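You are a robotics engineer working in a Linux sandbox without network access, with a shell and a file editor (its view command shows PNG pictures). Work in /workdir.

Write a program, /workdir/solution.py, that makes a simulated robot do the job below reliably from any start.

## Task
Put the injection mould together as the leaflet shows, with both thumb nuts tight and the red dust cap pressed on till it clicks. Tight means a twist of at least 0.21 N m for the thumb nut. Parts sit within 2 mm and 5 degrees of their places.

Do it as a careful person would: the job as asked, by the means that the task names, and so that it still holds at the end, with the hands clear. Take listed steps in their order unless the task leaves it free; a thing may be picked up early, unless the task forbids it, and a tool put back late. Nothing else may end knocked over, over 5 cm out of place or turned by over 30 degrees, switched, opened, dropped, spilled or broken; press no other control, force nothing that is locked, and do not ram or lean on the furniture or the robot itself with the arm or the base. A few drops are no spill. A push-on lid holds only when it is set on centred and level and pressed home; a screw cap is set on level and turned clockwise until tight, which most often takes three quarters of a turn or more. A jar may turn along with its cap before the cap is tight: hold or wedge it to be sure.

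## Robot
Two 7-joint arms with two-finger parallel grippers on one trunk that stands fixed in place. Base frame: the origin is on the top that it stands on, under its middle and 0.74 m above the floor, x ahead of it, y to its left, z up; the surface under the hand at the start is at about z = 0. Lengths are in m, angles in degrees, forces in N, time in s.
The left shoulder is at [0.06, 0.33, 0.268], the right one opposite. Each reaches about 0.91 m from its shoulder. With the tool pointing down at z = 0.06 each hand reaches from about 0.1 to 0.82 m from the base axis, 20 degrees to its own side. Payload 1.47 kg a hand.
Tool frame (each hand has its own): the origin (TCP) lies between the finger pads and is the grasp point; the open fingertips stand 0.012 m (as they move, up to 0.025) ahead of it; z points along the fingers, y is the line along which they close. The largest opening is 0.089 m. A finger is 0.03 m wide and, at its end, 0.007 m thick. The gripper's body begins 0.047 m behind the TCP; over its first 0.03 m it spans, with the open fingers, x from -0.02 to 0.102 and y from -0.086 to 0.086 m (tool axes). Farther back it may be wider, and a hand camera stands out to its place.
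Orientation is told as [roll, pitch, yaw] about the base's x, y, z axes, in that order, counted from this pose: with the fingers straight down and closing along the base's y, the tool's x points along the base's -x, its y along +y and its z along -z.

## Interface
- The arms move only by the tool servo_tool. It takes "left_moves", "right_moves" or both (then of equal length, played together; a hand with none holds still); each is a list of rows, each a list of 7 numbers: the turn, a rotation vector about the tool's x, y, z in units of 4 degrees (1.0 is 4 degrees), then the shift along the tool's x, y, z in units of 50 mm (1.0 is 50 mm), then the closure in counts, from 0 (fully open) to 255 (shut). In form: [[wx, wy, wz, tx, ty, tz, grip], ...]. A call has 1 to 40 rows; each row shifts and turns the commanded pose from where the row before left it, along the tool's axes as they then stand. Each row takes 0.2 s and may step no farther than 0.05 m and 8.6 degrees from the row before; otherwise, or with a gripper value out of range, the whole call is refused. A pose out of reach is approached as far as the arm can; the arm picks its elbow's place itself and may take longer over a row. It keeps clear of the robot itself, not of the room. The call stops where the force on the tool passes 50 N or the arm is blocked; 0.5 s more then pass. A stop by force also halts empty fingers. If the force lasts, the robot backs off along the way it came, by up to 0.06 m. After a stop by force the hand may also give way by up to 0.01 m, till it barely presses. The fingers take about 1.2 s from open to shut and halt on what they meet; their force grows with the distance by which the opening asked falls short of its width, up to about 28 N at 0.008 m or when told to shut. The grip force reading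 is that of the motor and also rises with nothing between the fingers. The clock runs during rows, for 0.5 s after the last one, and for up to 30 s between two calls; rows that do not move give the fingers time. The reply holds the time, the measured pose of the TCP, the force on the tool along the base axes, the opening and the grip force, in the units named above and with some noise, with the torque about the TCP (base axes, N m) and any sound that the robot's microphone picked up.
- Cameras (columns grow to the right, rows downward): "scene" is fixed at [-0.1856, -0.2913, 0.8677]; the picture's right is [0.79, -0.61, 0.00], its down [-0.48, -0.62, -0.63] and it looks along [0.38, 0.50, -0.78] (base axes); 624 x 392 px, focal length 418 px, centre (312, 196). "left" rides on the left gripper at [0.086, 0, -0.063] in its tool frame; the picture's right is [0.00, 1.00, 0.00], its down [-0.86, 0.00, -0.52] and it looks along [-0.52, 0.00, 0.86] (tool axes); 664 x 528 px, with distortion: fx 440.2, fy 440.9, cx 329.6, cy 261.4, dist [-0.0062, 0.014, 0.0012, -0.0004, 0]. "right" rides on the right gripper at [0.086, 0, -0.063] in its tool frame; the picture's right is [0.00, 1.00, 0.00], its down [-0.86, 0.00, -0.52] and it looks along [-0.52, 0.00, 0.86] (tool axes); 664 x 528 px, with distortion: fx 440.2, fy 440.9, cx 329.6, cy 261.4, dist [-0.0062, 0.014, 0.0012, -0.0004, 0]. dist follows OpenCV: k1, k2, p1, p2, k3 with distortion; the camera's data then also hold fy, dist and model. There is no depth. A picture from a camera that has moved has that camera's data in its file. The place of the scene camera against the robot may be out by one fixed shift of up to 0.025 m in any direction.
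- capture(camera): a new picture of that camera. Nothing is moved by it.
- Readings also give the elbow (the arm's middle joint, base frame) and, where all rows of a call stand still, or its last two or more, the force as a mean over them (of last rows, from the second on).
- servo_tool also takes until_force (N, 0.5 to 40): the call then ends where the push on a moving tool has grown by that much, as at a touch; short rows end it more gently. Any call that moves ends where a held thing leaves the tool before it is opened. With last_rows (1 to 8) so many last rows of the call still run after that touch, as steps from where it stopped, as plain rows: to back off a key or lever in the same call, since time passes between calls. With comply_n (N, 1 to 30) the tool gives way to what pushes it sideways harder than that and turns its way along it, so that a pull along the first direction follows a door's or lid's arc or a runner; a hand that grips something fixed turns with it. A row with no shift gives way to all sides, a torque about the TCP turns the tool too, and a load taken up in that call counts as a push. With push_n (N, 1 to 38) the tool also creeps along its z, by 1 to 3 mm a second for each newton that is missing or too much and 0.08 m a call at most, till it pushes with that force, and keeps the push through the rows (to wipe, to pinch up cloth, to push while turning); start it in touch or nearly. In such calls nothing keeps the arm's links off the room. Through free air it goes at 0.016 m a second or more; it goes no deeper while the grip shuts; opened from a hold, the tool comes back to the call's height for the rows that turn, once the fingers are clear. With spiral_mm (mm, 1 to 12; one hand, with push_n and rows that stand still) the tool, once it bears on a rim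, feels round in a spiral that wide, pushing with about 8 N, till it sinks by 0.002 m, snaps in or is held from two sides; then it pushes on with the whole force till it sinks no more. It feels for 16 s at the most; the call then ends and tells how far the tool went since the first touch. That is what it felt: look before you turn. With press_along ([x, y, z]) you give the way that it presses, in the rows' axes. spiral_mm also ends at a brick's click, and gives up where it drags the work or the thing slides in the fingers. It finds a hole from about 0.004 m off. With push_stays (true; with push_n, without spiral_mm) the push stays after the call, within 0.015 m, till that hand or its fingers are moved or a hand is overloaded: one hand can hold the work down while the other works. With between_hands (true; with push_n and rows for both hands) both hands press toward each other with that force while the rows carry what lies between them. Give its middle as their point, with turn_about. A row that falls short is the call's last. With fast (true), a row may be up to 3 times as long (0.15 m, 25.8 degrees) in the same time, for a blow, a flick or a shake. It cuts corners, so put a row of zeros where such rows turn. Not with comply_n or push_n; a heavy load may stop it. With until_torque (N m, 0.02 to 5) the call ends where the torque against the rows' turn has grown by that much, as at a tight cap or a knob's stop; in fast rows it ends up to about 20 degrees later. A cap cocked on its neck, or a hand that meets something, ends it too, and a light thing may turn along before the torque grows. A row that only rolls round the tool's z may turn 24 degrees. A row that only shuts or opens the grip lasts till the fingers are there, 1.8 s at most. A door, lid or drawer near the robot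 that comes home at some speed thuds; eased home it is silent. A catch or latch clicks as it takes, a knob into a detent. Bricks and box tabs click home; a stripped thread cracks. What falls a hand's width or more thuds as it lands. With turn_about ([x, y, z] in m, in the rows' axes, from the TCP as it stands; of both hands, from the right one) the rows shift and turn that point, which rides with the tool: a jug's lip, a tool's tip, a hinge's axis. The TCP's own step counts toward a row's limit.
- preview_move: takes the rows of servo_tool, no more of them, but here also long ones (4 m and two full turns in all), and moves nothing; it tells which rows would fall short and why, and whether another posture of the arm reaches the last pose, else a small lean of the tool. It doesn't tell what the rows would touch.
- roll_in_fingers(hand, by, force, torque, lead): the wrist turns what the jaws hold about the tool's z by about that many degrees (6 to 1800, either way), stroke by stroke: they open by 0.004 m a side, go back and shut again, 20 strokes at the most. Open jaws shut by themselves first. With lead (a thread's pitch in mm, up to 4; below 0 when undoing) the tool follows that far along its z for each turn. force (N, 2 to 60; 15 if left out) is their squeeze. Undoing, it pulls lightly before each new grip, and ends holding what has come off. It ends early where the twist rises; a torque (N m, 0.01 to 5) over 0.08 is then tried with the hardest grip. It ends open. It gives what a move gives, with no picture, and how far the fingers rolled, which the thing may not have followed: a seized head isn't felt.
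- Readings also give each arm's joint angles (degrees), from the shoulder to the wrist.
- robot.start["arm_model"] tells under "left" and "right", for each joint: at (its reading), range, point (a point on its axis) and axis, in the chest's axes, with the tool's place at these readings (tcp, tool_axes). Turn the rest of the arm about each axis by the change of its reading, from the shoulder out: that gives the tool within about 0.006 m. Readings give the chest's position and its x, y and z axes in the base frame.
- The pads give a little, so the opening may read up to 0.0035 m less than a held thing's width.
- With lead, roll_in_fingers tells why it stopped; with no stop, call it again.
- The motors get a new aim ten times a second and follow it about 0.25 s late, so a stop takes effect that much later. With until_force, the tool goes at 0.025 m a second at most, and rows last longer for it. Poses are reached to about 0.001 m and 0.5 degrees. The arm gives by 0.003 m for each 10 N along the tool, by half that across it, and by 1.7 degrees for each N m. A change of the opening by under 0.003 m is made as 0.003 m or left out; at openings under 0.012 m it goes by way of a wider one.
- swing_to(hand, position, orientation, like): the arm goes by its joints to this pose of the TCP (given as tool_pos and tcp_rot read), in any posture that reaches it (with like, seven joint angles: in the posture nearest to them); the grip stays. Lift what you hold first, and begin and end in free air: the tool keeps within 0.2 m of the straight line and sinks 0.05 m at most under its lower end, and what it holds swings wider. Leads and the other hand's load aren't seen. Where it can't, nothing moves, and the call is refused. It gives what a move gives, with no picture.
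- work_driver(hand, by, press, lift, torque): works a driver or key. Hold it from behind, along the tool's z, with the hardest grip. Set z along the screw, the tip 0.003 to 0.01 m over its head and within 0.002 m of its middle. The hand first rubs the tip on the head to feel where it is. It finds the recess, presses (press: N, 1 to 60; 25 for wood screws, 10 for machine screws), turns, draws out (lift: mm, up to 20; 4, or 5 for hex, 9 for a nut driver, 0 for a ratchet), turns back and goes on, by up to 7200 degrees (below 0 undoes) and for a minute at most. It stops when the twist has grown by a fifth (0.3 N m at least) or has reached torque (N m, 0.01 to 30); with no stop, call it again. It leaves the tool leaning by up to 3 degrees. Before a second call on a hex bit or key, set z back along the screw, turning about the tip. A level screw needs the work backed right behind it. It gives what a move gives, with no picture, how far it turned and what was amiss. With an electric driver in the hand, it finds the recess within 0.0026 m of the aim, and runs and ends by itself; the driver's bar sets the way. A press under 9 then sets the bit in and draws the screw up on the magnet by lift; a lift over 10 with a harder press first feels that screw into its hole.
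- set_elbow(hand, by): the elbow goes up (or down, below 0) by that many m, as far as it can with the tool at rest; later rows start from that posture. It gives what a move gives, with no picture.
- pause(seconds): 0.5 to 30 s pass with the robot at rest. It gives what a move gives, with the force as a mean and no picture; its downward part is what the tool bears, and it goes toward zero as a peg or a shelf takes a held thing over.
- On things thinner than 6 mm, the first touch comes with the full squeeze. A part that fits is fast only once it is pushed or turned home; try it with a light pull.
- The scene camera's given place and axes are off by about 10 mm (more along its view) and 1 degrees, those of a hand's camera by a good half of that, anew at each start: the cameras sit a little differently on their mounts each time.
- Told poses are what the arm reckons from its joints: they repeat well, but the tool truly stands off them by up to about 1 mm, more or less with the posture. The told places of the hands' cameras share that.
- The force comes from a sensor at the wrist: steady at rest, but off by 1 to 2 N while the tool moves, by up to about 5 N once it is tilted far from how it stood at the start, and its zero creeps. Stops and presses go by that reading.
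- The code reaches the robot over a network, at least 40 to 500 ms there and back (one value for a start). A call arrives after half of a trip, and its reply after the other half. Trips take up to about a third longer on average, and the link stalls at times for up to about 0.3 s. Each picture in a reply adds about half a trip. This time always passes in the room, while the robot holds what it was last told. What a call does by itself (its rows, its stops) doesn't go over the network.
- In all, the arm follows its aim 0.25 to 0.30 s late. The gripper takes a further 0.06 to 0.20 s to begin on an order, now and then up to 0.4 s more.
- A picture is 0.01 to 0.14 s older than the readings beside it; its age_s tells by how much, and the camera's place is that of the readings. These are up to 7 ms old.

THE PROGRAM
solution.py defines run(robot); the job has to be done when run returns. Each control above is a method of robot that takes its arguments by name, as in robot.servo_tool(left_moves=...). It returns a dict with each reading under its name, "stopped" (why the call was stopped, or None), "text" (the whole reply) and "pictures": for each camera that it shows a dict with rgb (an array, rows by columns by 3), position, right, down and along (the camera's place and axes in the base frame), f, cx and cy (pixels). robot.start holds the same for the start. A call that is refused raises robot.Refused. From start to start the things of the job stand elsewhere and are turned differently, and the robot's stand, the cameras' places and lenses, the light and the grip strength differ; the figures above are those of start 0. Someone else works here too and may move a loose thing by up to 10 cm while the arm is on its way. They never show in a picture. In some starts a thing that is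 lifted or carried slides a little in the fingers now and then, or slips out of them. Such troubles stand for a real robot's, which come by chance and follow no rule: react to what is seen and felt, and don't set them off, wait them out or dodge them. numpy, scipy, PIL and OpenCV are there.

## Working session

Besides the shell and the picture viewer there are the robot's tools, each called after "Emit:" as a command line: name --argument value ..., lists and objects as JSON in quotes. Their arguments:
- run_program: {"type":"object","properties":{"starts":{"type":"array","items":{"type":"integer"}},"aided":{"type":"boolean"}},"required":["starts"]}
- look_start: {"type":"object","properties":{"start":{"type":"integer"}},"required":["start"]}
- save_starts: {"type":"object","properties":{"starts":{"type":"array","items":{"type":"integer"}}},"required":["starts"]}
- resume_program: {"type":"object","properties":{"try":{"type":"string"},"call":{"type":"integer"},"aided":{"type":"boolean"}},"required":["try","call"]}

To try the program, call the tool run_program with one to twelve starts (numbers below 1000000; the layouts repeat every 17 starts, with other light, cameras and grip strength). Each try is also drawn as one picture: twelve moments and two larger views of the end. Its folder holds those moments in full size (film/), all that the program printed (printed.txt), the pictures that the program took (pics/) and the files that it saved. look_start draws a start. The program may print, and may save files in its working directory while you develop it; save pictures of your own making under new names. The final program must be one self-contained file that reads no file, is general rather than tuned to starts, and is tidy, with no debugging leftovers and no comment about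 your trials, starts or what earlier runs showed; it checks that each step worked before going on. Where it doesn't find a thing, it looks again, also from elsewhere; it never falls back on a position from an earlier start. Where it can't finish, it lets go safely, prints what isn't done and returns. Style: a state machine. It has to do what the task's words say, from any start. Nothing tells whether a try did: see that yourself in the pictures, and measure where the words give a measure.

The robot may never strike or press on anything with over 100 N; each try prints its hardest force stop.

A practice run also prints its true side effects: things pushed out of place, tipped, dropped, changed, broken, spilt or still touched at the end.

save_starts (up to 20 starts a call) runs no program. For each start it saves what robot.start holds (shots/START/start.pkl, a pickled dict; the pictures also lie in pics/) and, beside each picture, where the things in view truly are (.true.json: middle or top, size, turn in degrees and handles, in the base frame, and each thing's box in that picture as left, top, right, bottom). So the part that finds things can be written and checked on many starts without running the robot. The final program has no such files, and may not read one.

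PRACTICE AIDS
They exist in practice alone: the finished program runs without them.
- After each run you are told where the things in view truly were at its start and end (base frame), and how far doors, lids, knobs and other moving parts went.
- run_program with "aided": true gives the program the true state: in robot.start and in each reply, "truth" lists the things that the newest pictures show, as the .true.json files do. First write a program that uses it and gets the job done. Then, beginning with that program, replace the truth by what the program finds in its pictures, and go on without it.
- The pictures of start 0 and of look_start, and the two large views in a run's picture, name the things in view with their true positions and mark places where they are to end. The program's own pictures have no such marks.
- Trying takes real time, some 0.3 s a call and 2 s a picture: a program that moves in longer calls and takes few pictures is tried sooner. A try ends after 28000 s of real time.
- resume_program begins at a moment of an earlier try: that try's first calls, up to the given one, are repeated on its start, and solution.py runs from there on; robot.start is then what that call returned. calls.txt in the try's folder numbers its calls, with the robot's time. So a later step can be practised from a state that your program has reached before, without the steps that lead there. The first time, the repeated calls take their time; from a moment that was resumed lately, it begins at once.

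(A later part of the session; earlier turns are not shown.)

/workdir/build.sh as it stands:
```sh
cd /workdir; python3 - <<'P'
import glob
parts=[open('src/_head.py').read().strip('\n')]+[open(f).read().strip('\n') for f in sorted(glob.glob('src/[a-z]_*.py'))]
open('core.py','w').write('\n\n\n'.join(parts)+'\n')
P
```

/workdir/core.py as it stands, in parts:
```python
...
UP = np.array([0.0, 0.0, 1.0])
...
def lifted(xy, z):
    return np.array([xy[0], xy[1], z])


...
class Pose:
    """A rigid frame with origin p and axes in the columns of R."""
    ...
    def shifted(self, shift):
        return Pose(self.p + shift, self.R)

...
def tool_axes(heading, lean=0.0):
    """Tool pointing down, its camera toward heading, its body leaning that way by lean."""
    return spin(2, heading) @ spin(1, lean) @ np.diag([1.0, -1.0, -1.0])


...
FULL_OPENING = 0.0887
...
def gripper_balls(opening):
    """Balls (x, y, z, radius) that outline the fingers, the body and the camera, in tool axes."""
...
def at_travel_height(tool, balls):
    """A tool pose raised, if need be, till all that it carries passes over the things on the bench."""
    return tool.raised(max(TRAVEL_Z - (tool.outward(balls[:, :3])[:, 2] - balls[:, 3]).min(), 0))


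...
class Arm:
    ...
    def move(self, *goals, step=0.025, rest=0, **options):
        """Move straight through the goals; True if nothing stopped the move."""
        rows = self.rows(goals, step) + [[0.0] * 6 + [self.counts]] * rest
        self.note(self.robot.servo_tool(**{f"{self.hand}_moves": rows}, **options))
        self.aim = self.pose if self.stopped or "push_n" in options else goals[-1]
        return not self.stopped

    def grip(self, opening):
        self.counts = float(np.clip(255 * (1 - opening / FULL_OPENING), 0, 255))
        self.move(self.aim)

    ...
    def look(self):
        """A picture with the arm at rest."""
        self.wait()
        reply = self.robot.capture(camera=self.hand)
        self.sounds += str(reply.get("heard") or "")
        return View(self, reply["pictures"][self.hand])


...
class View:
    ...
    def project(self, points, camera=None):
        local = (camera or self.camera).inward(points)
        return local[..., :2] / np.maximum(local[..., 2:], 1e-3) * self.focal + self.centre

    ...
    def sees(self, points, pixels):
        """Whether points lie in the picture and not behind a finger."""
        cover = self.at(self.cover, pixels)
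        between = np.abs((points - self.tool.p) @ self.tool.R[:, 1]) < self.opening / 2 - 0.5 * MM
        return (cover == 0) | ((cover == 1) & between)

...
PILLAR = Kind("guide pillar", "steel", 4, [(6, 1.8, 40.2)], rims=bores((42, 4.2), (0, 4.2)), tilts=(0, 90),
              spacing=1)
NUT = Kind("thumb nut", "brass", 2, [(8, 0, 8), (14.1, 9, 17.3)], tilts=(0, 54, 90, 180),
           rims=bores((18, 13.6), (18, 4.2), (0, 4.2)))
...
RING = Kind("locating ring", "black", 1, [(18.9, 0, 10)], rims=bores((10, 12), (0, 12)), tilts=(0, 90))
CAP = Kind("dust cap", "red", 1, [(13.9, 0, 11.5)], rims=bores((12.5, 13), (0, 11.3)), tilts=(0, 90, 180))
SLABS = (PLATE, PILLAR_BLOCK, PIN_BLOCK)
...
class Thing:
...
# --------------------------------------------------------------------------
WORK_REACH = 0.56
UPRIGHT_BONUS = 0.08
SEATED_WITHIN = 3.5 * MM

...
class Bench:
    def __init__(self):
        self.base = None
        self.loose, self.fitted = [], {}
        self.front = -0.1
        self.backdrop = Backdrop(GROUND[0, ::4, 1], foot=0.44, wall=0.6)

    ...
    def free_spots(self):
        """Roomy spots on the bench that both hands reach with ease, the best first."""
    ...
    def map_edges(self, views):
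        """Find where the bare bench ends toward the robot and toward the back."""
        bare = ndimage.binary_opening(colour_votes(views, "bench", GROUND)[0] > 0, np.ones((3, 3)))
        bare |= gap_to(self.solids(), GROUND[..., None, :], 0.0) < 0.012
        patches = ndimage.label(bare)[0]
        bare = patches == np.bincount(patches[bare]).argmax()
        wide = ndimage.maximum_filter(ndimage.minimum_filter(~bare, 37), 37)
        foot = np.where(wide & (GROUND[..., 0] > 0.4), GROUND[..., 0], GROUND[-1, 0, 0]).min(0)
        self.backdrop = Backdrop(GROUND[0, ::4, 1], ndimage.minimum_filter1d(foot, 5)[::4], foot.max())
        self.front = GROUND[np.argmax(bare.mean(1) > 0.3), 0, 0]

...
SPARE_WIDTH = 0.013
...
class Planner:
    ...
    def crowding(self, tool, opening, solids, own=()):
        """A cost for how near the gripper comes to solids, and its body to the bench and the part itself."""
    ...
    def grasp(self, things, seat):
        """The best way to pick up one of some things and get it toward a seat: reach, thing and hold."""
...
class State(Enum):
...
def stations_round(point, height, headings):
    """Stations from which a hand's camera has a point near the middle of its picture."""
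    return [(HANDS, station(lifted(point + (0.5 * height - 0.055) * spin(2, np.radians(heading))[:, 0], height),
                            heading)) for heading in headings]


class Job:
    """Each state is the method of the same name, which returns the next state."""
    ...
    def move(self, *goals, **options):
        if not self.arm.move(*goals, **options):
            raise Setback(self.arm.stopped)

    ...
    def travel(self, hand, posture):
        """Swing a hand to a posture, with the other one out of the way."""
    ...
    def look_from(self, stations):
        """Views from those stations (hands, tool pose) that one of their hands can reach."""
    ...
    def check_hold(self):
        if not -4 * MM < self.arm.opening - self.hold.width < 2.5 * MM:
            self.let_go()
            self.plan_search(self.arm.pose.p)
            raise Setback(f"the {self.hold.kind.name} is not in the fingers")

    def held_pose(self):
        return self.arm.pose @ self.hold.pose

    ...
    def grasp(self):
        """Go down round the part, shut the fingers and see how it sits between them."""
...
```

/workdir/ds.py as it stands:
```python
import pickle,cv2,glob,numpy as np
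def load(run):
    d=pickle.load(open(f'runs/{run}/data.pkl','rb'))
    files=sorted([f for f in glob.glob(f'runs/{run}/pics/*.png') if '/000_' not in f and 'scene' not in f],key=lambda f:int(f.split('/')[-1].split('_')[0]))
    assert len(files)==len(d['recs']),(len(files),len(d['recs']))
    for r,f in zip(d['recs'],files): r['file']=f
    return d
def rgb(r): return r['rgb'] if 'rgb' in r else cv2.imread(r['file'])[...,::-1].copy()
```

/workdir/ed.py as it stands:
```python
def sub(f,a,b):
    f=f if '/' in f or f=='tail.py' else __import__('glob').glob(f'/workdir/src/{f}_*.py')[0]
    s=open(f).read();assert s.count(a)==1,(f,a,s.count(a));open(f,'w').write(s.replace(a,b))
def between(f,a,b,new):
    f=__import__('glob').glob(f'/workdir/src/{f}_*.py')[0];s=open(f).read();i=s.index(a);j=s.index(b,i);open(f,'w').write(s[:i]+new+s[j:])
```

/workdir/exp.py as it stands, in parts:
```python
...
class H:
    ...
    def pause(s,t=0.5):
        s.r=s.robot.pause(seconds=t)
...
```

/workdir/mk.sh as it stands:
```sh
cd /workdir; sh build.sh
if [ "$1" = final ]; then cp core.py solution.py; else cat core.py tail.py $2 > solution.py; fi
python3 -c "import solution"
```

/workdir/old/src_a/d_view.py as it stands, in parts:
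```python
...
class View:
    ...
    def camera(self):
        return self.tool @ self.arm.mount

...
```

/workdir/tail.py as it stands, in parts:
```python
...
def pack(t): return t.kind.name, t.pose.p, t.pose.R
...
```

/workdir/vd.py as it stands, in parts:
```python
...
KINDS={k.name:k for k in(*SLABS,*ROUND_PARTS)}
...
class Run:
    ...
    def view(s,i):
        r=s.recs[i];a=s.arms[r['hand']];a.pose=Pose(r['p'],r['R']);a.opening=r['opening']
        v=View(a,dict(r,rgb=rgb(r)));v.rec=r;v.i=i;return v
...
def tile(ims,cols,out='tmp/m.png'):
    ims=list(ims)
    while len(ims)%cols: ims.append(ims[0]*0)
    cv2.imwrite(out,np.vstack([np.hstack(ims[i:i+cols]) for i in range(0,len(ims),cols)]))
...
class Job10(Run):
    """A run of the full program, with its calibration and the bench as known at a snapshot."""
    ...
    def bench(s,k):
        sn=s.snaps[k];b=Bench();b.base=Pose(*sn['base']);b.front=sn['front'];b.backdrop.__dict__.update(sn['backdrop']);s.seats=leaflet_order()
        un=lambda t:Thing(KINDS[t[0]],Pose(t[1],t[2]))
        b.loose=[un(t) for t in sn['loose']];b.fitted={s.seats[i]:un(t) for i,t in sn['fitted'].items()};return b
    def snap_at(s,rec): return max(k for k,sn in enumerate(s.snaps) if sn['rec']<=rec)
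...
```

View /workdir/tmp/m.png

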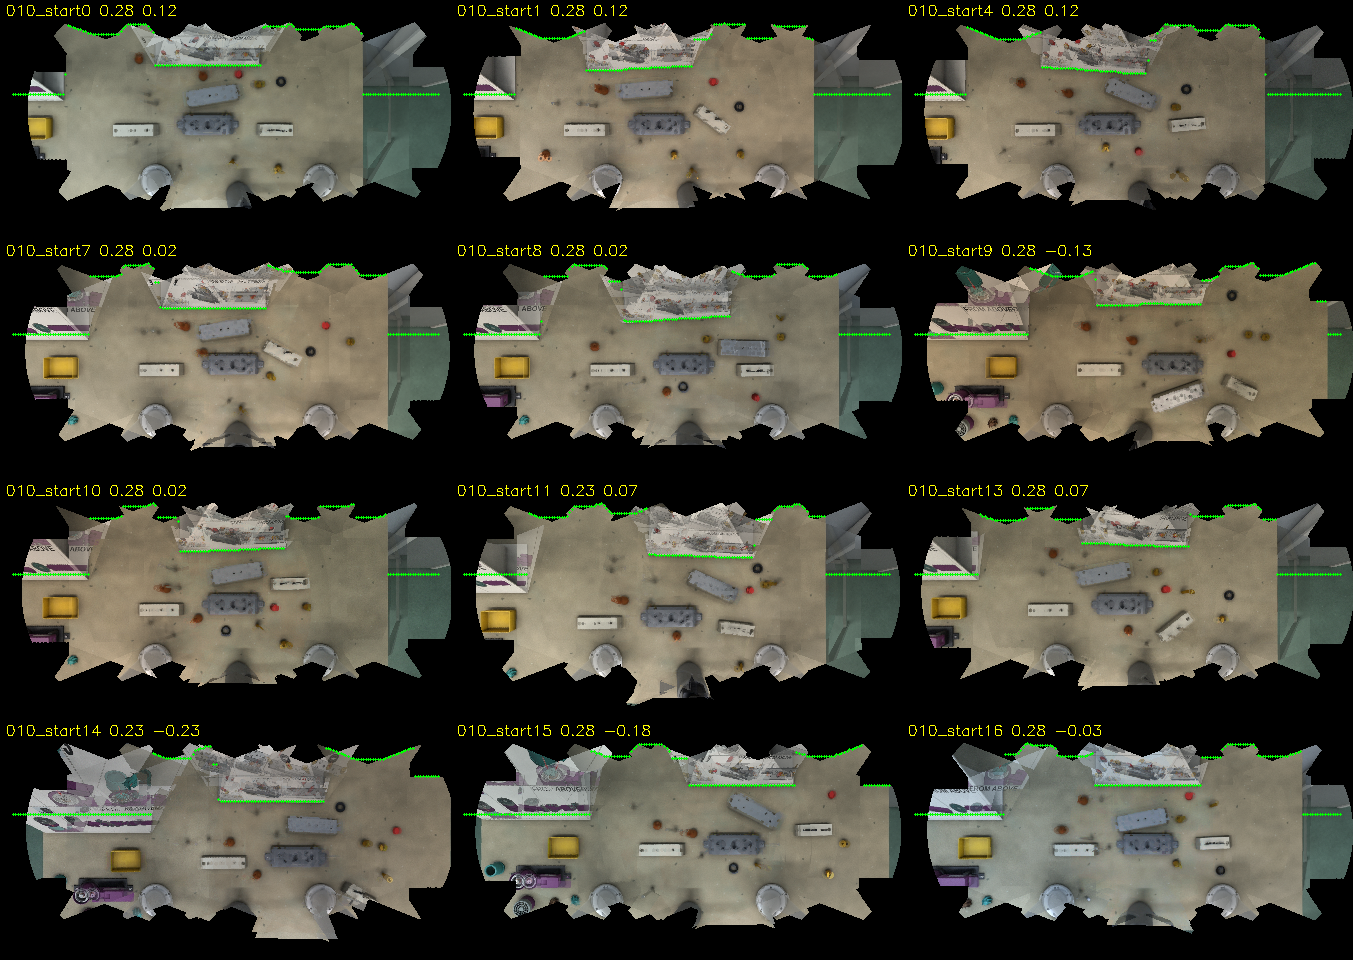

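```bash
cd /workdir && python3 - <<'E'
from ed import *
sub('g','foot=0.44, wall=0.6','foot=NEAREST_BACKDROP, wall=0.6')
sub('g','GROUND[..., 0] > 0.4)','GROUND[..., 0] > NEAREST_BACKDROP)')
sub('g','WORK_REACH = 0.56\n','WORK_REACH = 0.56\nNEAREST_BACKDROP = 0.31\n')
E
sh build.sh; grep -n -A60 "the held thing left" runs/010_start0/log.txt | cut -c1-200 | tail -n +3 | head -48
cat > t31.py <<'E'
from vd import *
def crop(v,c,n=70,sc=3):
    p=v.project(np.array(c));im=cv2.getRectSubPix(v.rgb,(n,n),(float(p[0]),float(p[1])))[::-1,::-1,::-1]
    im=cv2.resize(im,None,fx=sc,fy=sc,interpolation=cv2.INTER_CUBIC);cv2.putText(im,str(v.i),(3,14),0,0.5,(0,255,255));return im
ims=[]
for name,kind,rng in (('010_start0','thumb nut',range(70,130)),('010_start15','dust cap',range(90,125))):
    r=Job10(name);n=0
    for i in rng:
        if i>=len(r.recs): break
        for t in r.recs[i]['truth'] or []:
            if t['name']==kind and t['tilt']>5 and n<20:
                v=r.view(i);c=np.array(t['centre'])
                if np.linalg.norm(v.camera.p-c)<0.4 and v.sees(c,v.project(c)): print(name,i,r.recs[i]['tag'],t['centre'],t['tilt'],t['yaw']);ims.append(crop(v,c));n+=1
tile(ims,7)
E
python3 t31.py
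```

```text
153-405 861s pic72 RECOVER
154-recover: the thumb nut is not in the fingers
155-407 864s pic72 RECOVER
156-409 866s pic72 SEARCH
157-   new thumb nut[ 107.5 -142.9    9. ]/0 gone [] missing [] cpu 3
158-== thumb nut [ 107.5 -142.9    9. ] tilt 0 left hd 30 lean -0 c 0.31  cpu 0
159-427 900s pic75 APPROACH
160-    | truth-est [-2.  -3.7  2. ] tilt 52
161-438 925s pic76 GRASP
162-grasp: the thumb nut is not in the fingers
163-443 936s pic77 RECOVER
164-445 939s pic77 SEARCH
165-   new thumb nut[ 106.4 -140.5    9. ]/0 gone [] missing [] cpu 3
166-== thumb nut [ 106.4 -140.5    9. ] tilt 0 left hd 30 lean -0 c 0.31  cpu 0
167-460 968s pic80 APPROACH
168-approach: the thumb nut is no longer where it was
169-470 991s pic81 RECOVER
170-471 993s pic81 SEARCH
171-   new  gone [] missing ['thumb nut'] cpu 4
172-490 1029s pic84 SEARCH
173-   gauge thumb nut 4 [-0.1  0.1 -1.6] 0.08
174-   new  gone [] missing ['thumb nut'] cpu 10
175-532 1099s pic96 SEARCH
176-   gauge thumb nut 4 [-0.2 -0.4 -1.8] 0.09
177-   new  gone [] missing ['thumb nut'] cpu 12
178-578 1189s pic108 SEARCH
179-   gauge thumb nut 4 [-0.2  0.2 -1.6] 0.06
180-   new  gone [] missing ['thumb nut'] cpu 9
181-619 1266s pic120 SEARCH
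182-   gauge thumb nut 4 [-0.2 -0.6  5.6] 0.10
183-   new thumb nut[ 112.8 -142.5    9. ]/0 gone [] missing [] cpu 10
184-== thumb nut [ 112.8 -142.5    9. ] tilt 0 left hd 0 lean -0 c 0.31  cpu 0
185-662 1347s pic132 APPROACH
186-approach: the thumb nut is no longer where it was
187-676 1384s pic133 RECOVER
188-677 1386s pic133 SEARCH
189-   new  gone [] missing ['thumb nut'] cpu 3
190-694 1418s pic136 SEARCH
191-   gauge thumb nut 4 [-0.1 -0.  -1.8] 0.08
192-   new  gone [] missing ['thumb nut'] cpu 10
193-736 1487s pic148 SEARCH
194-   gauge thumb nut 4 [-0.2 -0.7  4.3] 0.11
195-   new  gone [] missing ['thumb nut'] cpu 11
196-No thumb nut is to be found.
197-783 1579s pic160 FINISH
198-Not done: thumb nut, sprue bush, locating ring, dust cap.
010_start0 72 search thumb nut [0.109, -0.145, 0.011] 52 -129.0
010_start0 73 search thumb nut [0.109, -0.145, 0.011] 52 -129.0
010_start0 74 search thumb nut [0.109, -0.145, 0.011] 52 -129.0
010_start0 75 approach thumb nut [0.109, -0.145, 0.011] 52 -129.0
010_start0 76 grasp thumb nut [0.107, -0.144, 0.013] 91 -150.0
010_start0 77 search thumb nut [0.107, -0.144, 0.013] 90 -150.0
010_start0 78 search thumb nut [0.107, -0.144, 0.013] 90 -150.0
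010_start0 79 search thumb nut [0.107, -0.144, 0.013] 90 -150.0
010_start0 80 approach thumb nut [0.107, -0.144, 0.013] 90 -150.0
010_start0 81 search thumb nut [0.107, -0.144, 0.013] 90 -150.0
010_start0 82 search thumb nut [0.107, -0.144, 0.013] 90 -150.0
010_start0 83 search thumb nut [0.107, -0.144, 0.013] 90 -150.0
010_start0 92 search thumb nut [0.107, -0.144, 0.013] 90 -150.0
010_start0 103 search thumb nut [0.107, -0.144, 0.013] 90 -150.0
010_start0 116 search thumb nut [0.107, -0.144, 0.013] 90 -150.0
010_start0 127 search thumb nut [0.107, -0.144, 0.013] 90 -150.0
010_start15 94 search dust cap [0.438, -0.28, 0.006] 180 48.0
010_start15 95 search dust cap [0.438, -0.28, 0.006] 180 48.0
010_start15 96 search dust cap [0.438, -0.28, 0.006] 180 48.0
010_start15 97 search dust cap [0.438, -0.28, 0.006] 180 48.0
010_start15 98 approach dust cap [0.438, -0.28, 0.006] 180 48.0
010_start15 99 grasp dust cap [0.438, -0.28, 0.006] 180 48.0
010_start15 100 carry dust cap [0.281, -0.182, 0.093] 180 -132.0
010_start15 101 carry dust cap [0.278, -0.18, 0.093] 180 78.0
010_start15 102 carry dust cap [0.37, -0.001, 0.022] 180 -147.0
010_start15 103 approach dust cap [0.37, -0.001, 0.006] 180 -147.0
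010_start15 104 grasp dust cap [0.37, -0.001, 0.006] 180 -147.0
010_start15 105 carry dust cap [0.28, -0.179, 0.092] 180 45.0
010_start15 106 carry dust cap [0.28, -0.18, 0.092] 180 -135.0
010_start15 107 carry dust cap [0.28, -0.18, 0.092] 180 90.0
010_start15 108 carry dust cap [0.37, 0.001, 0.021] 180 45.0
010_start15 109 approach dust cap [0.37, 0.001, 0.006] 180 45.0
010_start15 110 grasp dust cap [0.37, 0.001, 0.006] 180 45.0
010_start15 111 carry dust cap [0.28, -0.179, 0.093] 180 -45.0
010_start15 112 carry dust cap [0.28, -0.181, 0.093] 180 -120.0
```

View /workdir/tmp/m.png

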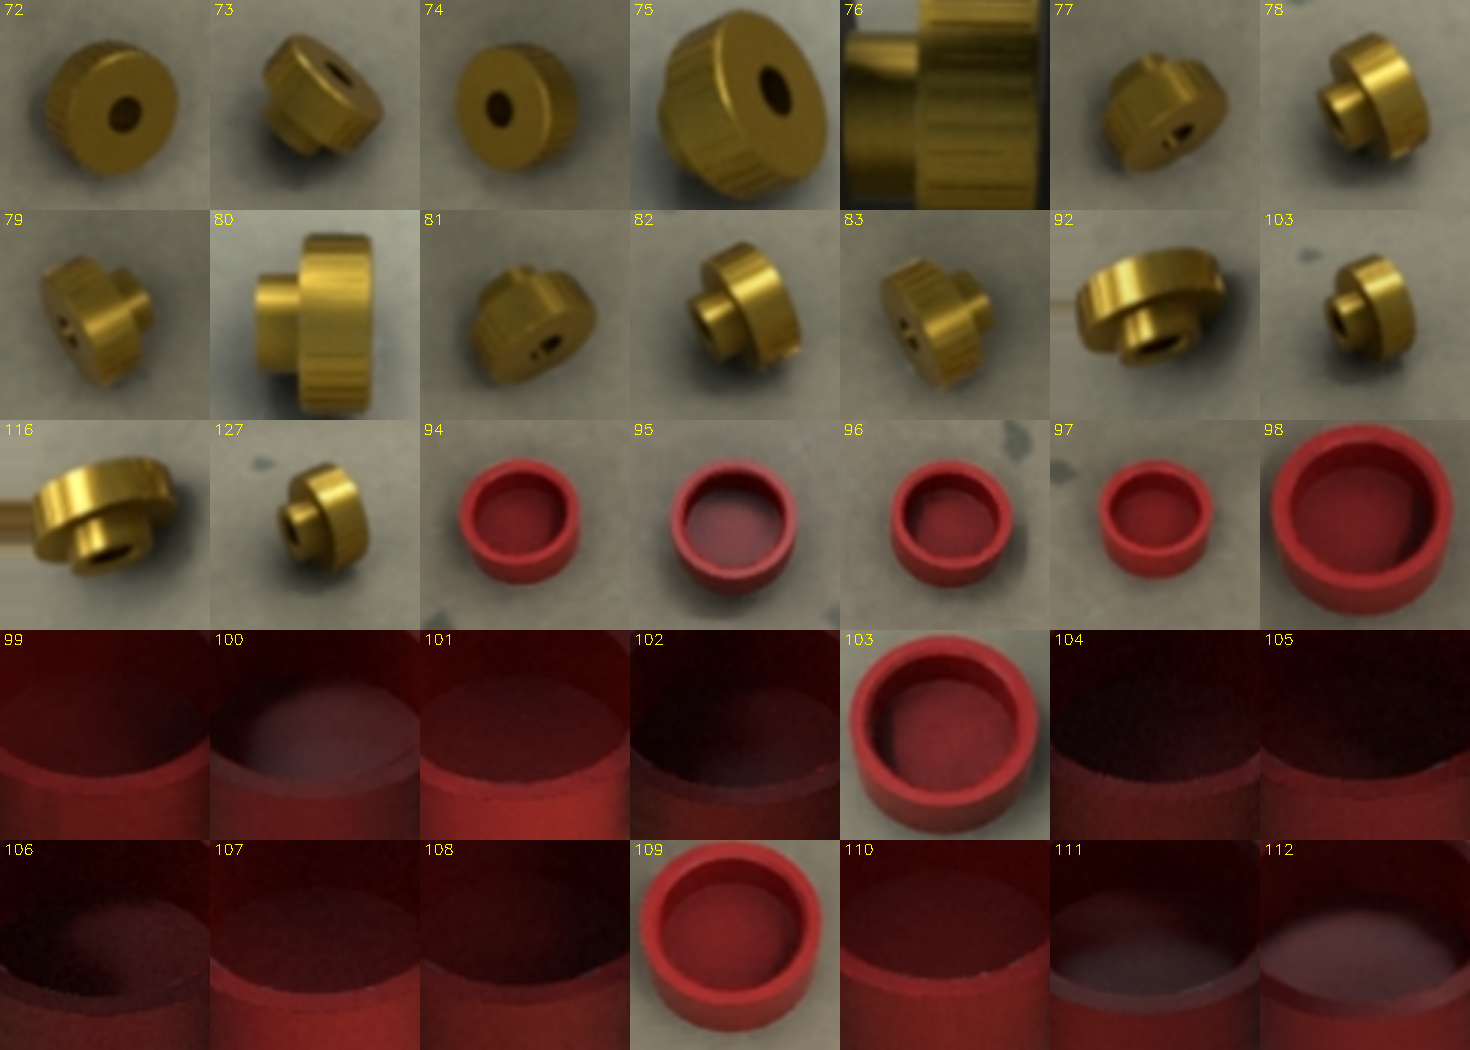

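```bash
cd /workdir && cat > collect.py <<'E'

RNG = np.random.default_rng()
class Collect(DevJob):
    todo = None
    def choose(s):
        b = s.bench
        if b.base is None or any(a.base is None for a in s.arms.values()): return Job.choose(s)
        if s.todo is None:
            s.todo = [t for t in b.loose if t.kind.is_round]; s.known = []
            s.todo = [t for t in s.todo if t.kind is not PILLAR] + [t for t in s.todo if t.kind is PILLAR][:2]
        s.searches = []
        while s.todo:
            t = s.todo.pop(0)
            if t not in b.loose: continue
            s.seat = next(x for x in s.seats if x.kind is t.kind)
            plan = s.planner.grasp([t], s.seat)
            if plan: s.reach, s.thing, s.hold = plan; return State.APPROACH
        return State.FINISH
    def carry(s):
        b, arm, hold = s.bench, s.arm, s.hold
        spots = b.free_spots()[:60]
        for _ in range(40):
            spot = spots[RNG.integers(len(spots))]
            tool = Pose(spot, tool_axes(RNG.uniform(-3.1, 3.1), RNG.choice([0, 0.3, -0.3, 0.6, -0.6])))
            tool = at_travel_height(tool, np.concatenate([gripper_balls(FULL_OPENING), hold.balls]))
            reach = np.isfinite(s.planner.crowding(tool, FULL_OPENING, ())) and s.planner.reach(arm.hand, [tool])
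            if reach: break
        s.travel(arm.hand, reach.posture)
        s.check_hold(); at = s.held_pose().p
        arm.counts = 120.0
        a = RNG.uniform(-3.1, 3.1); d = 0.03 * np.array([np.cos(a), np.sin(a), 0])
        arm.move(arm.aim.shifted(d), step=0.008); s.is_holding = False
        arm.robot.pause(seconds=2)
        s.tag = f'drop {hold.kind.name}'; n = len(s.recs)
        s.look_from(stations_round(at, 0.22, (90, 0, -90, 180)))
        ts = [t for r in s.recs[n:] for t in r['truth'] if t['name'] == hold.kind.name and all(np.linalg.norm(t['centre'] - o.middle) > 0.008 for o in b.loose)]
        if ts:
            t = min(ts, key=lambda t: np.linalg.norm(t['centre'] - at)); c = np.array(t['centre'])
            print('   DROPPED', hold.kind.name, at, t['centre'], t['tilt'])
            s.tag = f'hover {hold.kind.name}'
            for k in range(2):
                for _ in range(30):
                    tool = at_travel_height(Pose(c, tool_axes(RNG.uniform(-3.1, 3.1), RNG.choice([0, 0, 0.4, -0.4]))) @ Pose(-0.04 * UP), gripper_balls(0.04))
                    reach = np.isfinite(s.planner.crowding(tool, 0.04, ())) and s.planner.reach(s.arm.hand, [tool])
                    if reach: break
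                if reach: s.travel(reach.hand, reach.posture); s.arm.grip(hold.width + SPARE_WIDTH); s.arm.look()
            s.recs[n]['dropped'] = t; s.recs[n]['loose'] = [pack(o) for o in b.loose]; s.recs[n]['n'] = len(s.recs) - n
            b.loose.append(Thing(hold.kind, Pose(lifted(c, 0))))
        else: print('   LOST', hold.kind.name, at)
        return State.CHOOSE
_run = run
def run(robot): _run(robot, Collect)
E
sh mk.sh dev collect.py
```

```text
(no output)
```

Emit:
run_program --starts '[2,3,5,6,12,1,9,15]' --aided true

```text
start 2: the program ran to its end; ended at 937 s after 581 calls; force stops 0; side effects: none; picture: runs/011_start2/film.png
truly, at the start (base frame, m): guide pillar middle [0.349, 0.474, 0.021], turned -113.0 degrees; guide pillar middle [0.1, 0.547, 0.021], turned 86.0 degrees; guide pillar middle [0.315, 0.488, 0.021], turned 29.0 degrees; core pin middle [0.337, -0.038, 0.027], turned -125.0 degrees; core insert middle [0.426, 0.448, 0.016], turned -30.0 degrees; core pin middle [0.312, -0.074, 0.027], turned -125.0 degrees; cavity plate middle [0.42, 0.24, 0.01], turned 65.0 degrees; sprue bush middle [0.181, 0.188, 0.02], turned 153.0 degrees; locating ring middle [0.277, 0.035, 0.005], turned -148.0 degrees; dust cap middle [0.097, 0.111, 0.006], turned -78.0 degrees; thumb nut middle [0.414, -0.195, 0.009], turned -66.0 degrees; thumb nut middle [0.448, -0.026, 0.009], turned -63.0 degrees; pillar block middle [0.26, 0.505, 0.008], turned -90.0 degrees; pin block middle [0.31, -0.077, 0.008], turned -125.0 degrees; mould leaflet middle [0.612, 0.208, 0.133], turned -87.0 degrees
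truly, at the end (base frame, m): guide pillar middle [0.445, -0.049, 0.006], turned 127.0 degrees; guide pillar middle [0.349, 0.474, 0.021], turned -113.0 degrees; guide pillar middle [0.392, -0.198, 0.006], turned 5.0 degrees; guide pillar middle [0.315, 0.488, 0.021], turned 29.0 degrees; core insert middle [0.319, -0.283, 0.016], turned -94.0 degrees; core pin middle [0.385, -0.019, 0.004], turned -159.0 degrees; core insert middle [0.568, -0.015, 0.016], turned 58.0 degrees; core pin middle [0.542, -0.28, 0.004], turned 128.0 degrees; cavity plate middle [0.42, 0.24, 0.01], turned 65.0 degrees; sprue bush middle [0.56, -0.187, 0.011], turned 147.0 degrees; locating ring middle [0.216, -0.08, 0.005], turned -139.0 degrees; dust cap middle [0.442, -0.077, 0.014], turned -176.0 degrees; thumb nut middle [0.439, -0.397, 0.009], turned 144.0 degrees; thumb nut middle [0.482, -0.162, 0.009], turned -125.0 degrees; new impeller middle [0.06, 0.855, 0.007], turned -90.0 degrees; scorched impeller middle [0.05, 0.935, 0.007], turned -70.0 degrees
Not done: core insert, core insert, core pin, core pin, guide pillar, guide pillar, guide pillar, guide pillar, cavity plate, thumb nut, thumb nut, sprue bush, locating ring, dust cap. setbacks 0

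start 3: the program ran to its end; ended at 857 s after 517 calls; force stops 0; side effects: md insert1 was dropped, not set down; md ring was dropped, not set down; md insert0 was dropped, not set down; picture: runs/011_start3/film.png
truly, at the start (base frame, m): guide pillar middle [0.201, 0.322, 0.021], turned -137.0 degrees; guide pillar middle [0.458, 0.184, 0.021], turned 35.0 degrees; guide pillar middle [0.408, 0.089, 0.021], turned -91.0 degrees; guide pillar middle [0.44, 0.141, 0.021], turned 103.0 degrees; core insert middle [0.123, 0.239, 0.016], turned 20.0 degrees; core pin middle [0.265, -0.319, 0.027], turned -82.0 degrees; core insert middle [0.406, 0.205, 0.016], turned -96.0 degrees; core pin middle [0.271, -0.363, 0.027], turned -82.0 degrees; cavity plate middle [0.368, -0.092, 0.01], turned -86.0 degrees; sprue bush middle [0.338, -0.4, 0.02], turned 70.0 degrees; locating ring middle [0.173, -0.367, 0.005], turned -124.0 degrees; dust cap middle [0.455, -0.18, 0.006], turned 27.0 degrees; thumb nut middle [0.46, 0.07, 0.009], turned -129.0 degrees; thumb nut middle [0.375, -0.293, 0.009], turned -141.0 degrees; mould leaflet middle [0.609, -0.034, 0.133], turned -89.0 degrees; pillar block middle [0.26, 0.205, 0.008], turned -90.0 degrees
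truly, at the end (base frame, m): guide pillar middle [0.386, 0.233, 0.006], turned -176.0 degrees; guide pillar middle [0.458, 0.184, 0.021], turned 35.0 degrees; guide pillar middle [0.408, 0.089, 0.021], turned -91.0 degrees; guide pillar middle [0.44, 0.141, 0.021], turned 103.0 degrees; core insert middle [0.516, -0.296, 0.016], turned -104.0 degrees; core pin middle [0.206, -0.154, 0.004], turned 64.0 degrees; core insert middle [0.344, 0.166, 0.016], turned 141.0 degrees; core pin middle [0.287, -0.267, 0.004], turned 102.0 degrees; cavity plate middle [0.368, -0.092, 0.01], turned -86.0 degrees; sprue bush middle [0.298, 0.196, 0.011], turned -143.0 degrees; locating ring middle [0.451, 0.273, 0.005], turned 150.0 degrees; dust cap middle [0.27, -0.241, 0.006], turned -167.0 degrees; thumb nut middle [0.6, 0.311, 0.009], turned 9.0 degrees; thumb nut middle [0.389, -0.385, 0.009], turned -142.0 degrees
Not done: core insert, core insert, core pin, core pin, guide pillar, guide pillar, guide pillar, guide pillar, cavity plate, thumb nut, thumb nut, sprue bush, locating ring, dust cap. setbacks 3

start 5: the program ran to its end; ended at 1137 s after 607 calls; force stops 0; side effects: md bush was dropped, not set down; md insert0 was dropped, not set down; md nut0 was dropped, not set down; picture: runs/011_start5/film.png
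truly, at the start (base frame, m): guide pillar middle [0.168, 0.249, 0.021], turned 83.0 degrees; guide pillar middle [0.392, 0.272, 0.021], turned 135.0 degrees; guide pillar middle [0.276, 0.451, 0.021], turned 160.0 degrees; guide pillar middle [0.142, 0.046, 0.021], turned 144.0 degrees; core insert middle [0.183, 0.093, 0.016], turned 3.0 degrees; core insert middle [0.118, 0.136, 0.016], turned -10.0 degrees; cavity plate middle [0.389, -0.062, 0.01], turned 86.0 degrees; sprue bush middle [0.266, -0.187, 0.02], turned 16.0 degrees; locating ring middle [0.432, 0.173, 0.005], turned -33.0 degrees; dust cap middle [0.275, -0.252, 0.006], turned -50.0 degrees; thumb nut middle [0.455, -0.365, 0.009], turned -21.0 degrees; thumb nut middle [0.4, -0.243, 0.009], turned -45.0 degrees; mould leaflet middle [0.594, -0.105, 0.133], turned -94.0 degrees; pillar block middle [0.26, 0.305, 0.008], turned -90.0 degrees; pin block middle [0.15, -0.123, 0.008], turned -88.0 degrees
truly, at the end (base frame, m): guide pillar middle [0.168, 0.249, 0.021], turned 83.0 degrees; guide pillar middle [0.392, 0.272, 0.021], turned 135.0 degrees; guide pillar middle [0.512, 0.134, 0.006], turned -1.0 degrees; guide pillar middle [0.571, 0.27, 0.006], turned 2.0 degrees; core insert middle [0.209, 0.142, 0.016], turned 157.0 degrees; core pin middle [0.289, 0.157, 0.004], turned 65.0 degrees; core insert middle [0.596, 0.198, 0.016], turned -35.0 degrees; core pin middle [0.324, -0.234, 0.004], turned -151.0 degrees; cavity plate middle [0.389, -0.062, 0.01], turned 86.0 degrees; sprue bush middle [0.368, 0.186, 0.011], turned -121.0 degrees; locating ring middle [0.252, -0.174, 0.005], turned -93.0 degrees; dust cap middle [0.617, 0.157, 0.006], turned 12.0 degrees; thumb nut middle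 [0.442, 0.304, 0.013], turned 89.0 degrees; thumb nut middle [0.411, -0.316, 0.013], turned 125.0 degrees; yellow scrap tray middle [0.27, 0.695, 0.013], turned -90.0 degrees
Not done: core insert, core insert, core pin, core pin, guide pillar, guide pillar, guide pillar, guide pillar, cavity plate, thumb nut, thumb nut, sprue bush, locating ring, dust cap. setbacks 0

start 6: the program ran to its end; ended at 880 s after 498 calls; force stops 0; side effects: none; picture: runs/011_start6/film.png
truly, at the start (base frame, m): guide pillar middle [0.17, 0.264, 0.021], turned 170.0 degrees; guide pillar middle [0.185, 0.012, 0.021], turned 135.0 degrees; guide pillar middle [0.149, 0.004, 0.021], turned 39.0 degrees; guide pillar middle [0.484, 0.177, 0.021], turned 124.0 degrees; core insert middle [0.338, 0.171, 0.016], turned 129.0 degrees; core pin middle [0.33, -0.32, 0.027], turned -111.0 degrees; core insert middle [0.5, 0.118, 0.016], turned -178.0 degrees; core pin middle [0.315, -0.361, 0.027], turned -111.0 degrees; cavity plate middle [0.368, -0.073, 0.01], turned -90.0 degrees; sprue bush middle [0.344, -0.244, 0.02], turned 58.0 degrees; locating ring middle [0.459, -0.409, 0.005], turned 112.0 degrees; dust cap middle [0.439, -0.136, 0.006], turned -52.0 degrees; thumb nut middle [0.231, -0.209, 0.009], turned -70.0 degrees; thumb nut middle [0.358, -0.505, 0.009], turned -103.0 degrees; mould leaflet middle [0.6, -0.146, 0.133], turned -90.0 degrees; pillar block middle [0.26, 0.205, 0.008], turned -90.0 degrees
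truly, at the end (base frame, m): guide pillar middle [0.467, -0.159, 0.006], turned -133.0 degrees; guide pillar middle [0.555, 0.15, 0.006], turned -59.0 degrees; guide pillar middle [0.149, 0.004, 0.021], turned 39.0 degrees; guide pillar middle [0.484, 0.177, 0.021], turned 124.0 degrees; core insert middle [0.338, 0.171, 0.016], turned 129.0 degrees; core pin middle [0.325, -0.222, 0.004], turned -9.0 degrees; core insert middle [0.569, 0.107, 0.016], turned -178.0 degrees; core pin middle [0.551, 0.177, 0.004], turned 162.0 degrees; cavity plate middle [0.368, -0.073, 0.01], turned -90.0 degrees; sprue bush middle [0.282, -0.252, 0.011], turned -101.0 degrees; locating ring middle [0.388, 0.102, 0.005], turned 3.0 degrees; dust cap middle [0.339, 0.169, 0.037], turned 80.0 degrees; thumb nut middle [0.231, -0.209, 0.009], turned -70.0 degrees; thumb nut middle [0.383, 0.25, 0.009], turned -167.0 degrees; new impeller middle [0.06, 0.555, 0.007], turned -90.0 degrees
Not done: core insert, core insert, core pin, core pin, guide pillar, guide pillar, guide pillar, guide pillar, cavity plate, thumb nut, thumb nut, sprue bush, locating ring, dust cap. setbacks 3

start 12: the program ran to its end; ended at 916 s after 569 calls; force stops 0; side effects: none; picture: runs/011_start12/film.png
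truly, at the start (base frame, m): guide pillar middle [0.431, 0.157, 0.021], turned 74.0 degrees; guide pillar middle [0.275, 0.397, 0.021], turned -149.0 degrees; guide pillar middle [0.369, 0.254, 0.021], turned -117.0 degrees; core pin middle [0.369, -0.214, 0.027], turned -74.0 degrees; core insert middle [0.375, 0.127, 0.016], turned -161.0 degrees; core pin middle [0.381, -0.257, 0.027], turned -74.0 degrees; cavity plate middle [0.392, -0.049, 0.01], turned -97.0 degrees; sprue bush middle [0.458, -0.202, 0.02], turned 51.0 degrees; locating ring middle [0.381, -0.419, 0.005], turned -168.0 degrees; dust cap middle [0.185, -0.177, 0.006], turned 42.0 degrees; thumb nut middle [0.198, -0.118, 0.009], turned -14.0 degrees; thumb nut middle [0.166, -0.405, 0.009], turned 177.0 degrees; mould leaflet middle [0.602, -0.047, 0.133], turned -94.0 degrees; pin block middle [0.382, -0.26, 0.008], turned -74.0 degrees; pillar block middle [0.26, 0.255, 0.008], turned -90.0 degrees
truly, at the end (base frame, m): guide pillar middle [0.536, 0.282, 0.006], turned -161.0 degrees; guide pillar middle [0.369, 0.254, 0.021], turned -117.0 degrees; core insert middle [0.4, 0.261, 0.016], turned -74.0 degrees; sprue bush middle [0.434, 0.181, 0.011], turned 111.0 degrees; locating ring middle [0.385, 0.207, 0.005], turned 100.0 degrees; dust cap middle [0.504, 0.152, 0.006], turned -66.0 degrees
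Not done: core insert, core insert, core pin, core pin, guide pillar, guide pillar, guide pillar, guide pillar, cavity plate, thumb nut, thumb nut, sprue bush, locating ring, dust cap. setbacks 0

start 1: the program ran to its end; ended at 926 s after 552 calls; force stops 0; side effects: none; picture: runs/011_start1/film.png
truly, at the start (base frame, m): guide pillar middle [0.354, 0.373, 0.021], turned 11.0 degrees; guide pillar middle [0.21, 0.195, 0.021], turned -170.0 degrees; guide pillar middle [0.36, 0.435, 0.021], turned -59.0 degrees; guide pillar middle [0.361, 0.525, 0.021], turned 157.0 degrees; core insert middle [0.416, 0.338, 0.016], turned 125.0 degrees; core pin middle [0.328, -0.045, 0.027], turned -127.0 degrees; core pin middle [0.302, -0.081, 0.027], turned -127.0 degrees; cavity plate middle [0.412, 0.17, 0.01], turned -86.0 degrees; sprue bush middle [0.103, -0.011, 0.02], turned 12.0 degrees; locating ring middle [0.35, -0.2, 0.005], turned -112.0 degrees; dust cap middle [0.449, -0.096, 0.006], turned -159.0 degrees; thumb nut middle [0.164, -0.202, 0.009], turned -143.0 degrees; thumb nut middle [0.162, 0.061, 0.009], turned -89.0 degrees; pillar block middle [0.26, 0.405, 0.008], turned -90.0 degrees; mould leaflet middle [0.597, 0.202, 0.133], turned -87.0 degrees; pin block middle [0.3, -0.084, 0.008], turned -127.0 degrees
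truly, at the end (base frame, m): guide pillar middle [0.219, -0.04, 0.021], turned -74.0 degrees; guide pillar middle [0.45, -0.1, 0.006], turned 35.0 degrees; guide pillar middle [0.36, 0.435, 0.021], turned -59.0 degrees; guide pillar middle [0.361, 0.525, 0.021], turned 157.0 degrees; core insert middle [0.445, -0.217, 0.016], turned 28.0 degrees; core pin middle [0.298, -0.137, 0.004], turned 148.0 degrees; core insert middle [0.461, -0.352, 0.016], turned 18.0 degrees; core pin middle [0.549, -0.246, 0.022], turned -27.0 degrees; cavity plate middle [0.412, 0.17, 0.01], turned -86.0 degrees; sprue bush middle [0.166, -0.158, 0.011], turned 152.0 degrees; locating ring middle [0.397, -0.165, 0.005], turned 79.0 degrees; dust cap middle [0.417, -0.035, 0.006], turned 122.0 degrees; thumb nut middle [0.161, -0.211, 0.009], turned -120.0 degrees; thumb nut middle [0.275, -0.315, 0.009], turned -16.0 degrees; rejected hand fan middle [0.155, 0.888, 0.028], turned -90.0 degrees; air duct middle [0.185, 1.06, 0.013], turned -90.0 degrees
Not done: core insert, core insert, core pin, core pin, guide pillar, guide pillar, guide pillar, guide pillar, cavity plate, thumb nut, thumb nut, sprue bush, locating ring, dust cap. setbacks 1

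start 9: the program ran to its end; ended at 924 s after 527 calls; force stops 0; side effects: none; picture: runs/011_start9/film.png
truly, at the start (base frame, m): guide pillar middle [0.197, -0.014, 0.021], turned 27.0 degrees; guide pillar middle [0.32, 0.04, 0.021], turned 142.0 degrees; guide pillar middle [0.46, 0.077, 0.021], turned -130.0 degrees; guide pillar middle [0.437, -0.146, 0.021], turned -83.0 degrees; core insert middle [0.429, 0.213, 0.016], turned 22.0 degrees; core pin middle [0.211, -0.351, 0.027], turned -115.0 degrees; core insert middle [0.373, 0.027, 0.016], turned -53.0 degrees; cavity plate middle [0.158, -0.151, 0.01], turned 109.0 degrees; sprue bush middle [0.372, -0.237, 0.02], turned 31.0 degrees; locating ring middle [0.554, -0.367, 0.005], turned 69.0 degrees; dust cap middle [0.322, -0.36, 0.006], turned 60.0 degrees; thumb nut middle [0.397, -0.431, 0.009], turned 49.0 degrees; thumb nut middle [0.388, -0.496, 0.009], turned -65.0 degrees; mould leaflet middle [0.611, -0.034, 0.133], turned -90.0 degrees; pin block middle [0.191, -0.395, 0.008], turned -115.0 degrees; pillar block middle [0.26, 0.155, 0.008], turned -90.0 degrees
truly, at the end (base frame, m): guide pillar middle [0.414, -0.246, 0.006], turned 130.0 degrees; guide pillar middle [0.32, 0.04, 0.021], turned 142.0 degrees; guide pillar middle [0.46, 0.077, 0.021], turned -130.0 degrees; guide pillar middle [0.337, 0.03, 0.006], turned -158.0 degrees; core insert middle [0.333, 0.151, 0.016], turned -84.0 degrees; core pin middle [0.491, 0.001, 0.004], turned 135.0 degrees; core insert middle [0.399, -0.058, 0.016], turned 7.0 degrees; core pin middle [0.313, 0.29, 0.004], turned 111.0 degrees; cavity plate middle [0.158, -0.151, 0.01], turned 109.0 degrees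; sprue bush middle [0.335, 0.214, 0.011], turned -51.0 degrees; locating ring middle [0.459, -0.361, 0.005], turned -50.0 degrees; dust cap middle [0.46, -0.064, 0.006], turned 163.0 degrees; thumb nut middle [0.455, -0.015, 0.013], turned -102.0 degrees; thumb nut middle [0.393, 0.204, 0.009], turned 95.0 degrees
Not done: core insert, core insert, core pin, core pin, guide pillar, guide pillar, guide pillar, guide pillar, cavity plate, thumb nut, thumb nut, sprue bush, locating ring, dust cap. setbacks 2

start 15: the program ran to its end; ended at 985 s after 541 calls; force stops 0; side effects: none; picture: runs/011_start15/film.png
truly, at the start (base frame, m): guide pillar middle [0.232, -0.051, 0.021], turned -144.0 degrees; guide pillar middle [0.336, 0.053, 0.021], turned 22.0 degrees; guide pillar middle [0.426, 0.221, 0.021], turned 146.0 degrees; core insert middle [0.322, -0.017, 0.016], turned -77.0 degrees; core pin middle [0.335, -0.444, 0.027], turned -88.0 degrees; core insert middle [0.355, 0.126, 0.016], turned 30.0 degrees; core pin middle [0.336, -0.488, 0.027], turned -88.0 degrees; cavity plate middle [0.406, -0.257, 0.01], turned -117.0 degrees; sprue bush middle [0.2, -0.268, 0.02], turned -129.0 degrees; locating ring middle [0.186, -0.178, 0.005], turned -42.0 degrees; dust cap middle [0.476, -0.569, 0.006], turned -59.0 degrees; thumb nut middle [0.167, -0.554, 0.009], turned 6.0 degrees; thumb nut middle [0.285, -0.617, 0.009], turned 125.0 degrees; pin block middle [0.337, -0.492, 0.008], turned -88.0 degrees; pillar block middle [0.26, 0.105, 0.008], turned -90.0 degrees; mould leaflet middle [0.608, -0.206, 0.133], turned -90.0 degrees
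truly, at the end (base frame, m): guide pillar middle [0.417, -0.117, 0.006], turned 118.0 degrees; guide pillar middle [0.336, 0.053, 0.021], turned 22.0 degrees; guide pillar middle [0.243, 0.216, 0.006], turned 147.0 degrees; guide pillar middle [0.426, 0.221, 0.021], turned 146.0 degrees; core insert middle [0.348, 0.019, 0.016], turned 68.0 degrees; core pin middle [0.399, 0.156, 0.022], turned -87.0 degrees; core insert middle [0.35, 0.131, 0.016], turned 36.0 degrees; core pin middle [0.384, 0.232, 0.004], turned -157.0 degrees; cavity plate middle [0.406, -0.257, 0.01], turned -117.0 degrees; sprue bush middle [0.624, 0.121, 0.011], turned -131.0 degrees; locating ring middle [0.547, 0.18, 0.005], turned 24.0 degrees; dust cap middle [0.463, 0.132, 0.006], turned 28.0 degrees; thumb nut middle [0.373, 0.082, 0.009], turned 79.0 degrees; thumb nut middle [0.41, -0.048, 0.013], turned 44.0 degrees
Not done: core insert, core insert, core pin, core pin, guide pillar, guide pillar, guide pillar, guide pillar, cavity plate, thumb nut, thumb nut, sprue bush, locating ring, dust cap. setbacks 2
```

```bash
cd /workdir && cat >> vd.py <<'E'
R11=[f'011_start{i}' for i in (2,3,5,6,12,1,9,15)]
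def crop(v,c,n=70,sc=3,txt=None):
    p=v.project(np.array(c));im=cv2.getRectSubPix(v.rgb,(n,n),(float(p[0]),float(p[1])))[::-1,::-1,::-1]
    im=cv2.resize(im,None,fx=sc,fy=sc,interpolation=cv2.INTER_CUBIC);cv2.putText(im,txt or str(v.i),(3,12),0,0.4,(0,255,255));return im
def drops(name):
    r=Job10(name)
    for i,rec in enumerate(r.recs):
        if 'dropped' in rec:
            b=r.bench(r.snap_at(i));b.loose=[Thing(KINDS[t[0]],Pose(t[1],t[2])) for t in rec['loose']]
            ids=range(i,i+rec['n']);t=rec['dropped']
            late=[u for j in ids for u in r.recs[j]['truth'] if u['name']==t['name'] and np.linalg.norm(np.subtract(u['centre'],t['centre']))<0.03 and all(np.linalg.norm(u['centre']-o.middle)>0.008 for o in b.loose)]
            yield r,b,late[-1],[j for j in ids if r.recs[j]['tag'].startswith('drop')],[j for j in ids if r.recs[j]['tag'].startswith('hover')],np.linalg.norm(np.subtract(late[-1]['centre'],t['centre']))
E
cat > t32.py <<'E'
from vd import *
ims=[];st={}
for name in R11:
    for r,b,t,far,near,mv in drops(name):
        st.setdefault(t['name'],[]).append((t['tilt'],t['centre'][2]*1e3,round(mv*1e3)))
        if near and (t['tilt']>5 or t['centre'][2]>0.03): ims.append(crop(r.view(near[0]),t['centre'],130,1.1,f"{name[9:]}:{near[0]} {t['tilt']}"))
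for k,v in st.items(): print(k,sorted(v))
tile(ims,12)
E
python3 t32.py; grep -h -E "LOST|^[a-z_]+: " runs/011*/log.txt | cut -c1-150
```

```text
dust cap [(0, 6.0, 0), (0, 6.0, 0), (0, 6.0, 0), (0, 6.0, 0), (8, 37.0, 0), (90, 14.0, 0), (180, 6.0, 0), (180, 6.0, 0)]
core insert [(0, 16.0, 0), (0, 16.0, 0), (0, 16.0, 0), (0, 16.0, 0), (0, 16.0, 0), (0, 16.0, 0), (0, 16.0, 0), (0, 16.0, 0), (0, 16.0, 0), (0, 16.0, 0), (0, 16.0, 0), (114, 16.0, 0), (114, 16.0, 0)]
sprue bush [(90, 11.0, 0), (90, 11.0, 0), (90, 11.0, 0), (90, 11.0, 0), (90, 11.0, 0), (90, 11.0, 0), (90, 11.0, 0), (90, 11.0, 0)]
thumb nut [(0, 9.0, 0), (90, 13.0, 0), (90, 13.0, 0), (90, 13.0, 0), (90, 13.0, 0), (90, 13.0, 0), (180, 9.0, 0), (180, 9.0, 0), (180, 9.0, 0), (180, 9.0, 0), (180, 9.0, 0), (180, 9.0, 0), (180, 9.0, 0)]
locating ring [(0, 5.0, 0), (0, 5.0, 0), (0, 5.0, 0), (0, 5.0, 0), (0, 5.0, 0), (0, 5.0, 0), (180, 5.0, 0)]
core pin [(0, 22.0, 0), (0, 22.0, 0), (90, 4.0, 0), (90, 4.0, 0), (90, 4.0, 0), (90, 4.0, 0), (90, 4.0, 0), (90, 4.0, 0), (90, 4.0, 0), (90, 4.0, 0), (90, 4.0, 0), (90, 4.0, 0), (90, 4.0, 0), (90, 4.0, 0), (90, 4.0, 0), (90, 4.0, 0)]
guide pillar [(0, 21.0, 0), (90, 6.0, 0), (90, 6.0, 0), (90, 6.0, 0), (90, 6.0, 0), (90, 6.0, 0), (90, 6.0, 0), (90, 6.0, 0), (90, 6.0, 0), (90, 6.0, 0), (90, 6.0, 0), (90, 6.0, 0), (90, 6.0, 0), (90, 6.0, 0), (90, 6.0, 0)]
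approach: the sprue bush is no longer where it was
carry: stopped in row 5 (left hand): the held thing left the tool; the commanded pose is now the measured one
recover: the core insert is not in the fingers
carry: it found no way there; nothing moved
grasp: the thumb nut is not in the fingers
approach: the sprue bush is no longer where it was
grasp: the core insert is not in the fingers
grasp: the core insert is not in the fingers
approach: the sprue bush is no longer where it was
carry: stopped (right hand): the held thing left the tool; the commanded pose is now the measured one
recover: the locating ring is not in the fingers
```

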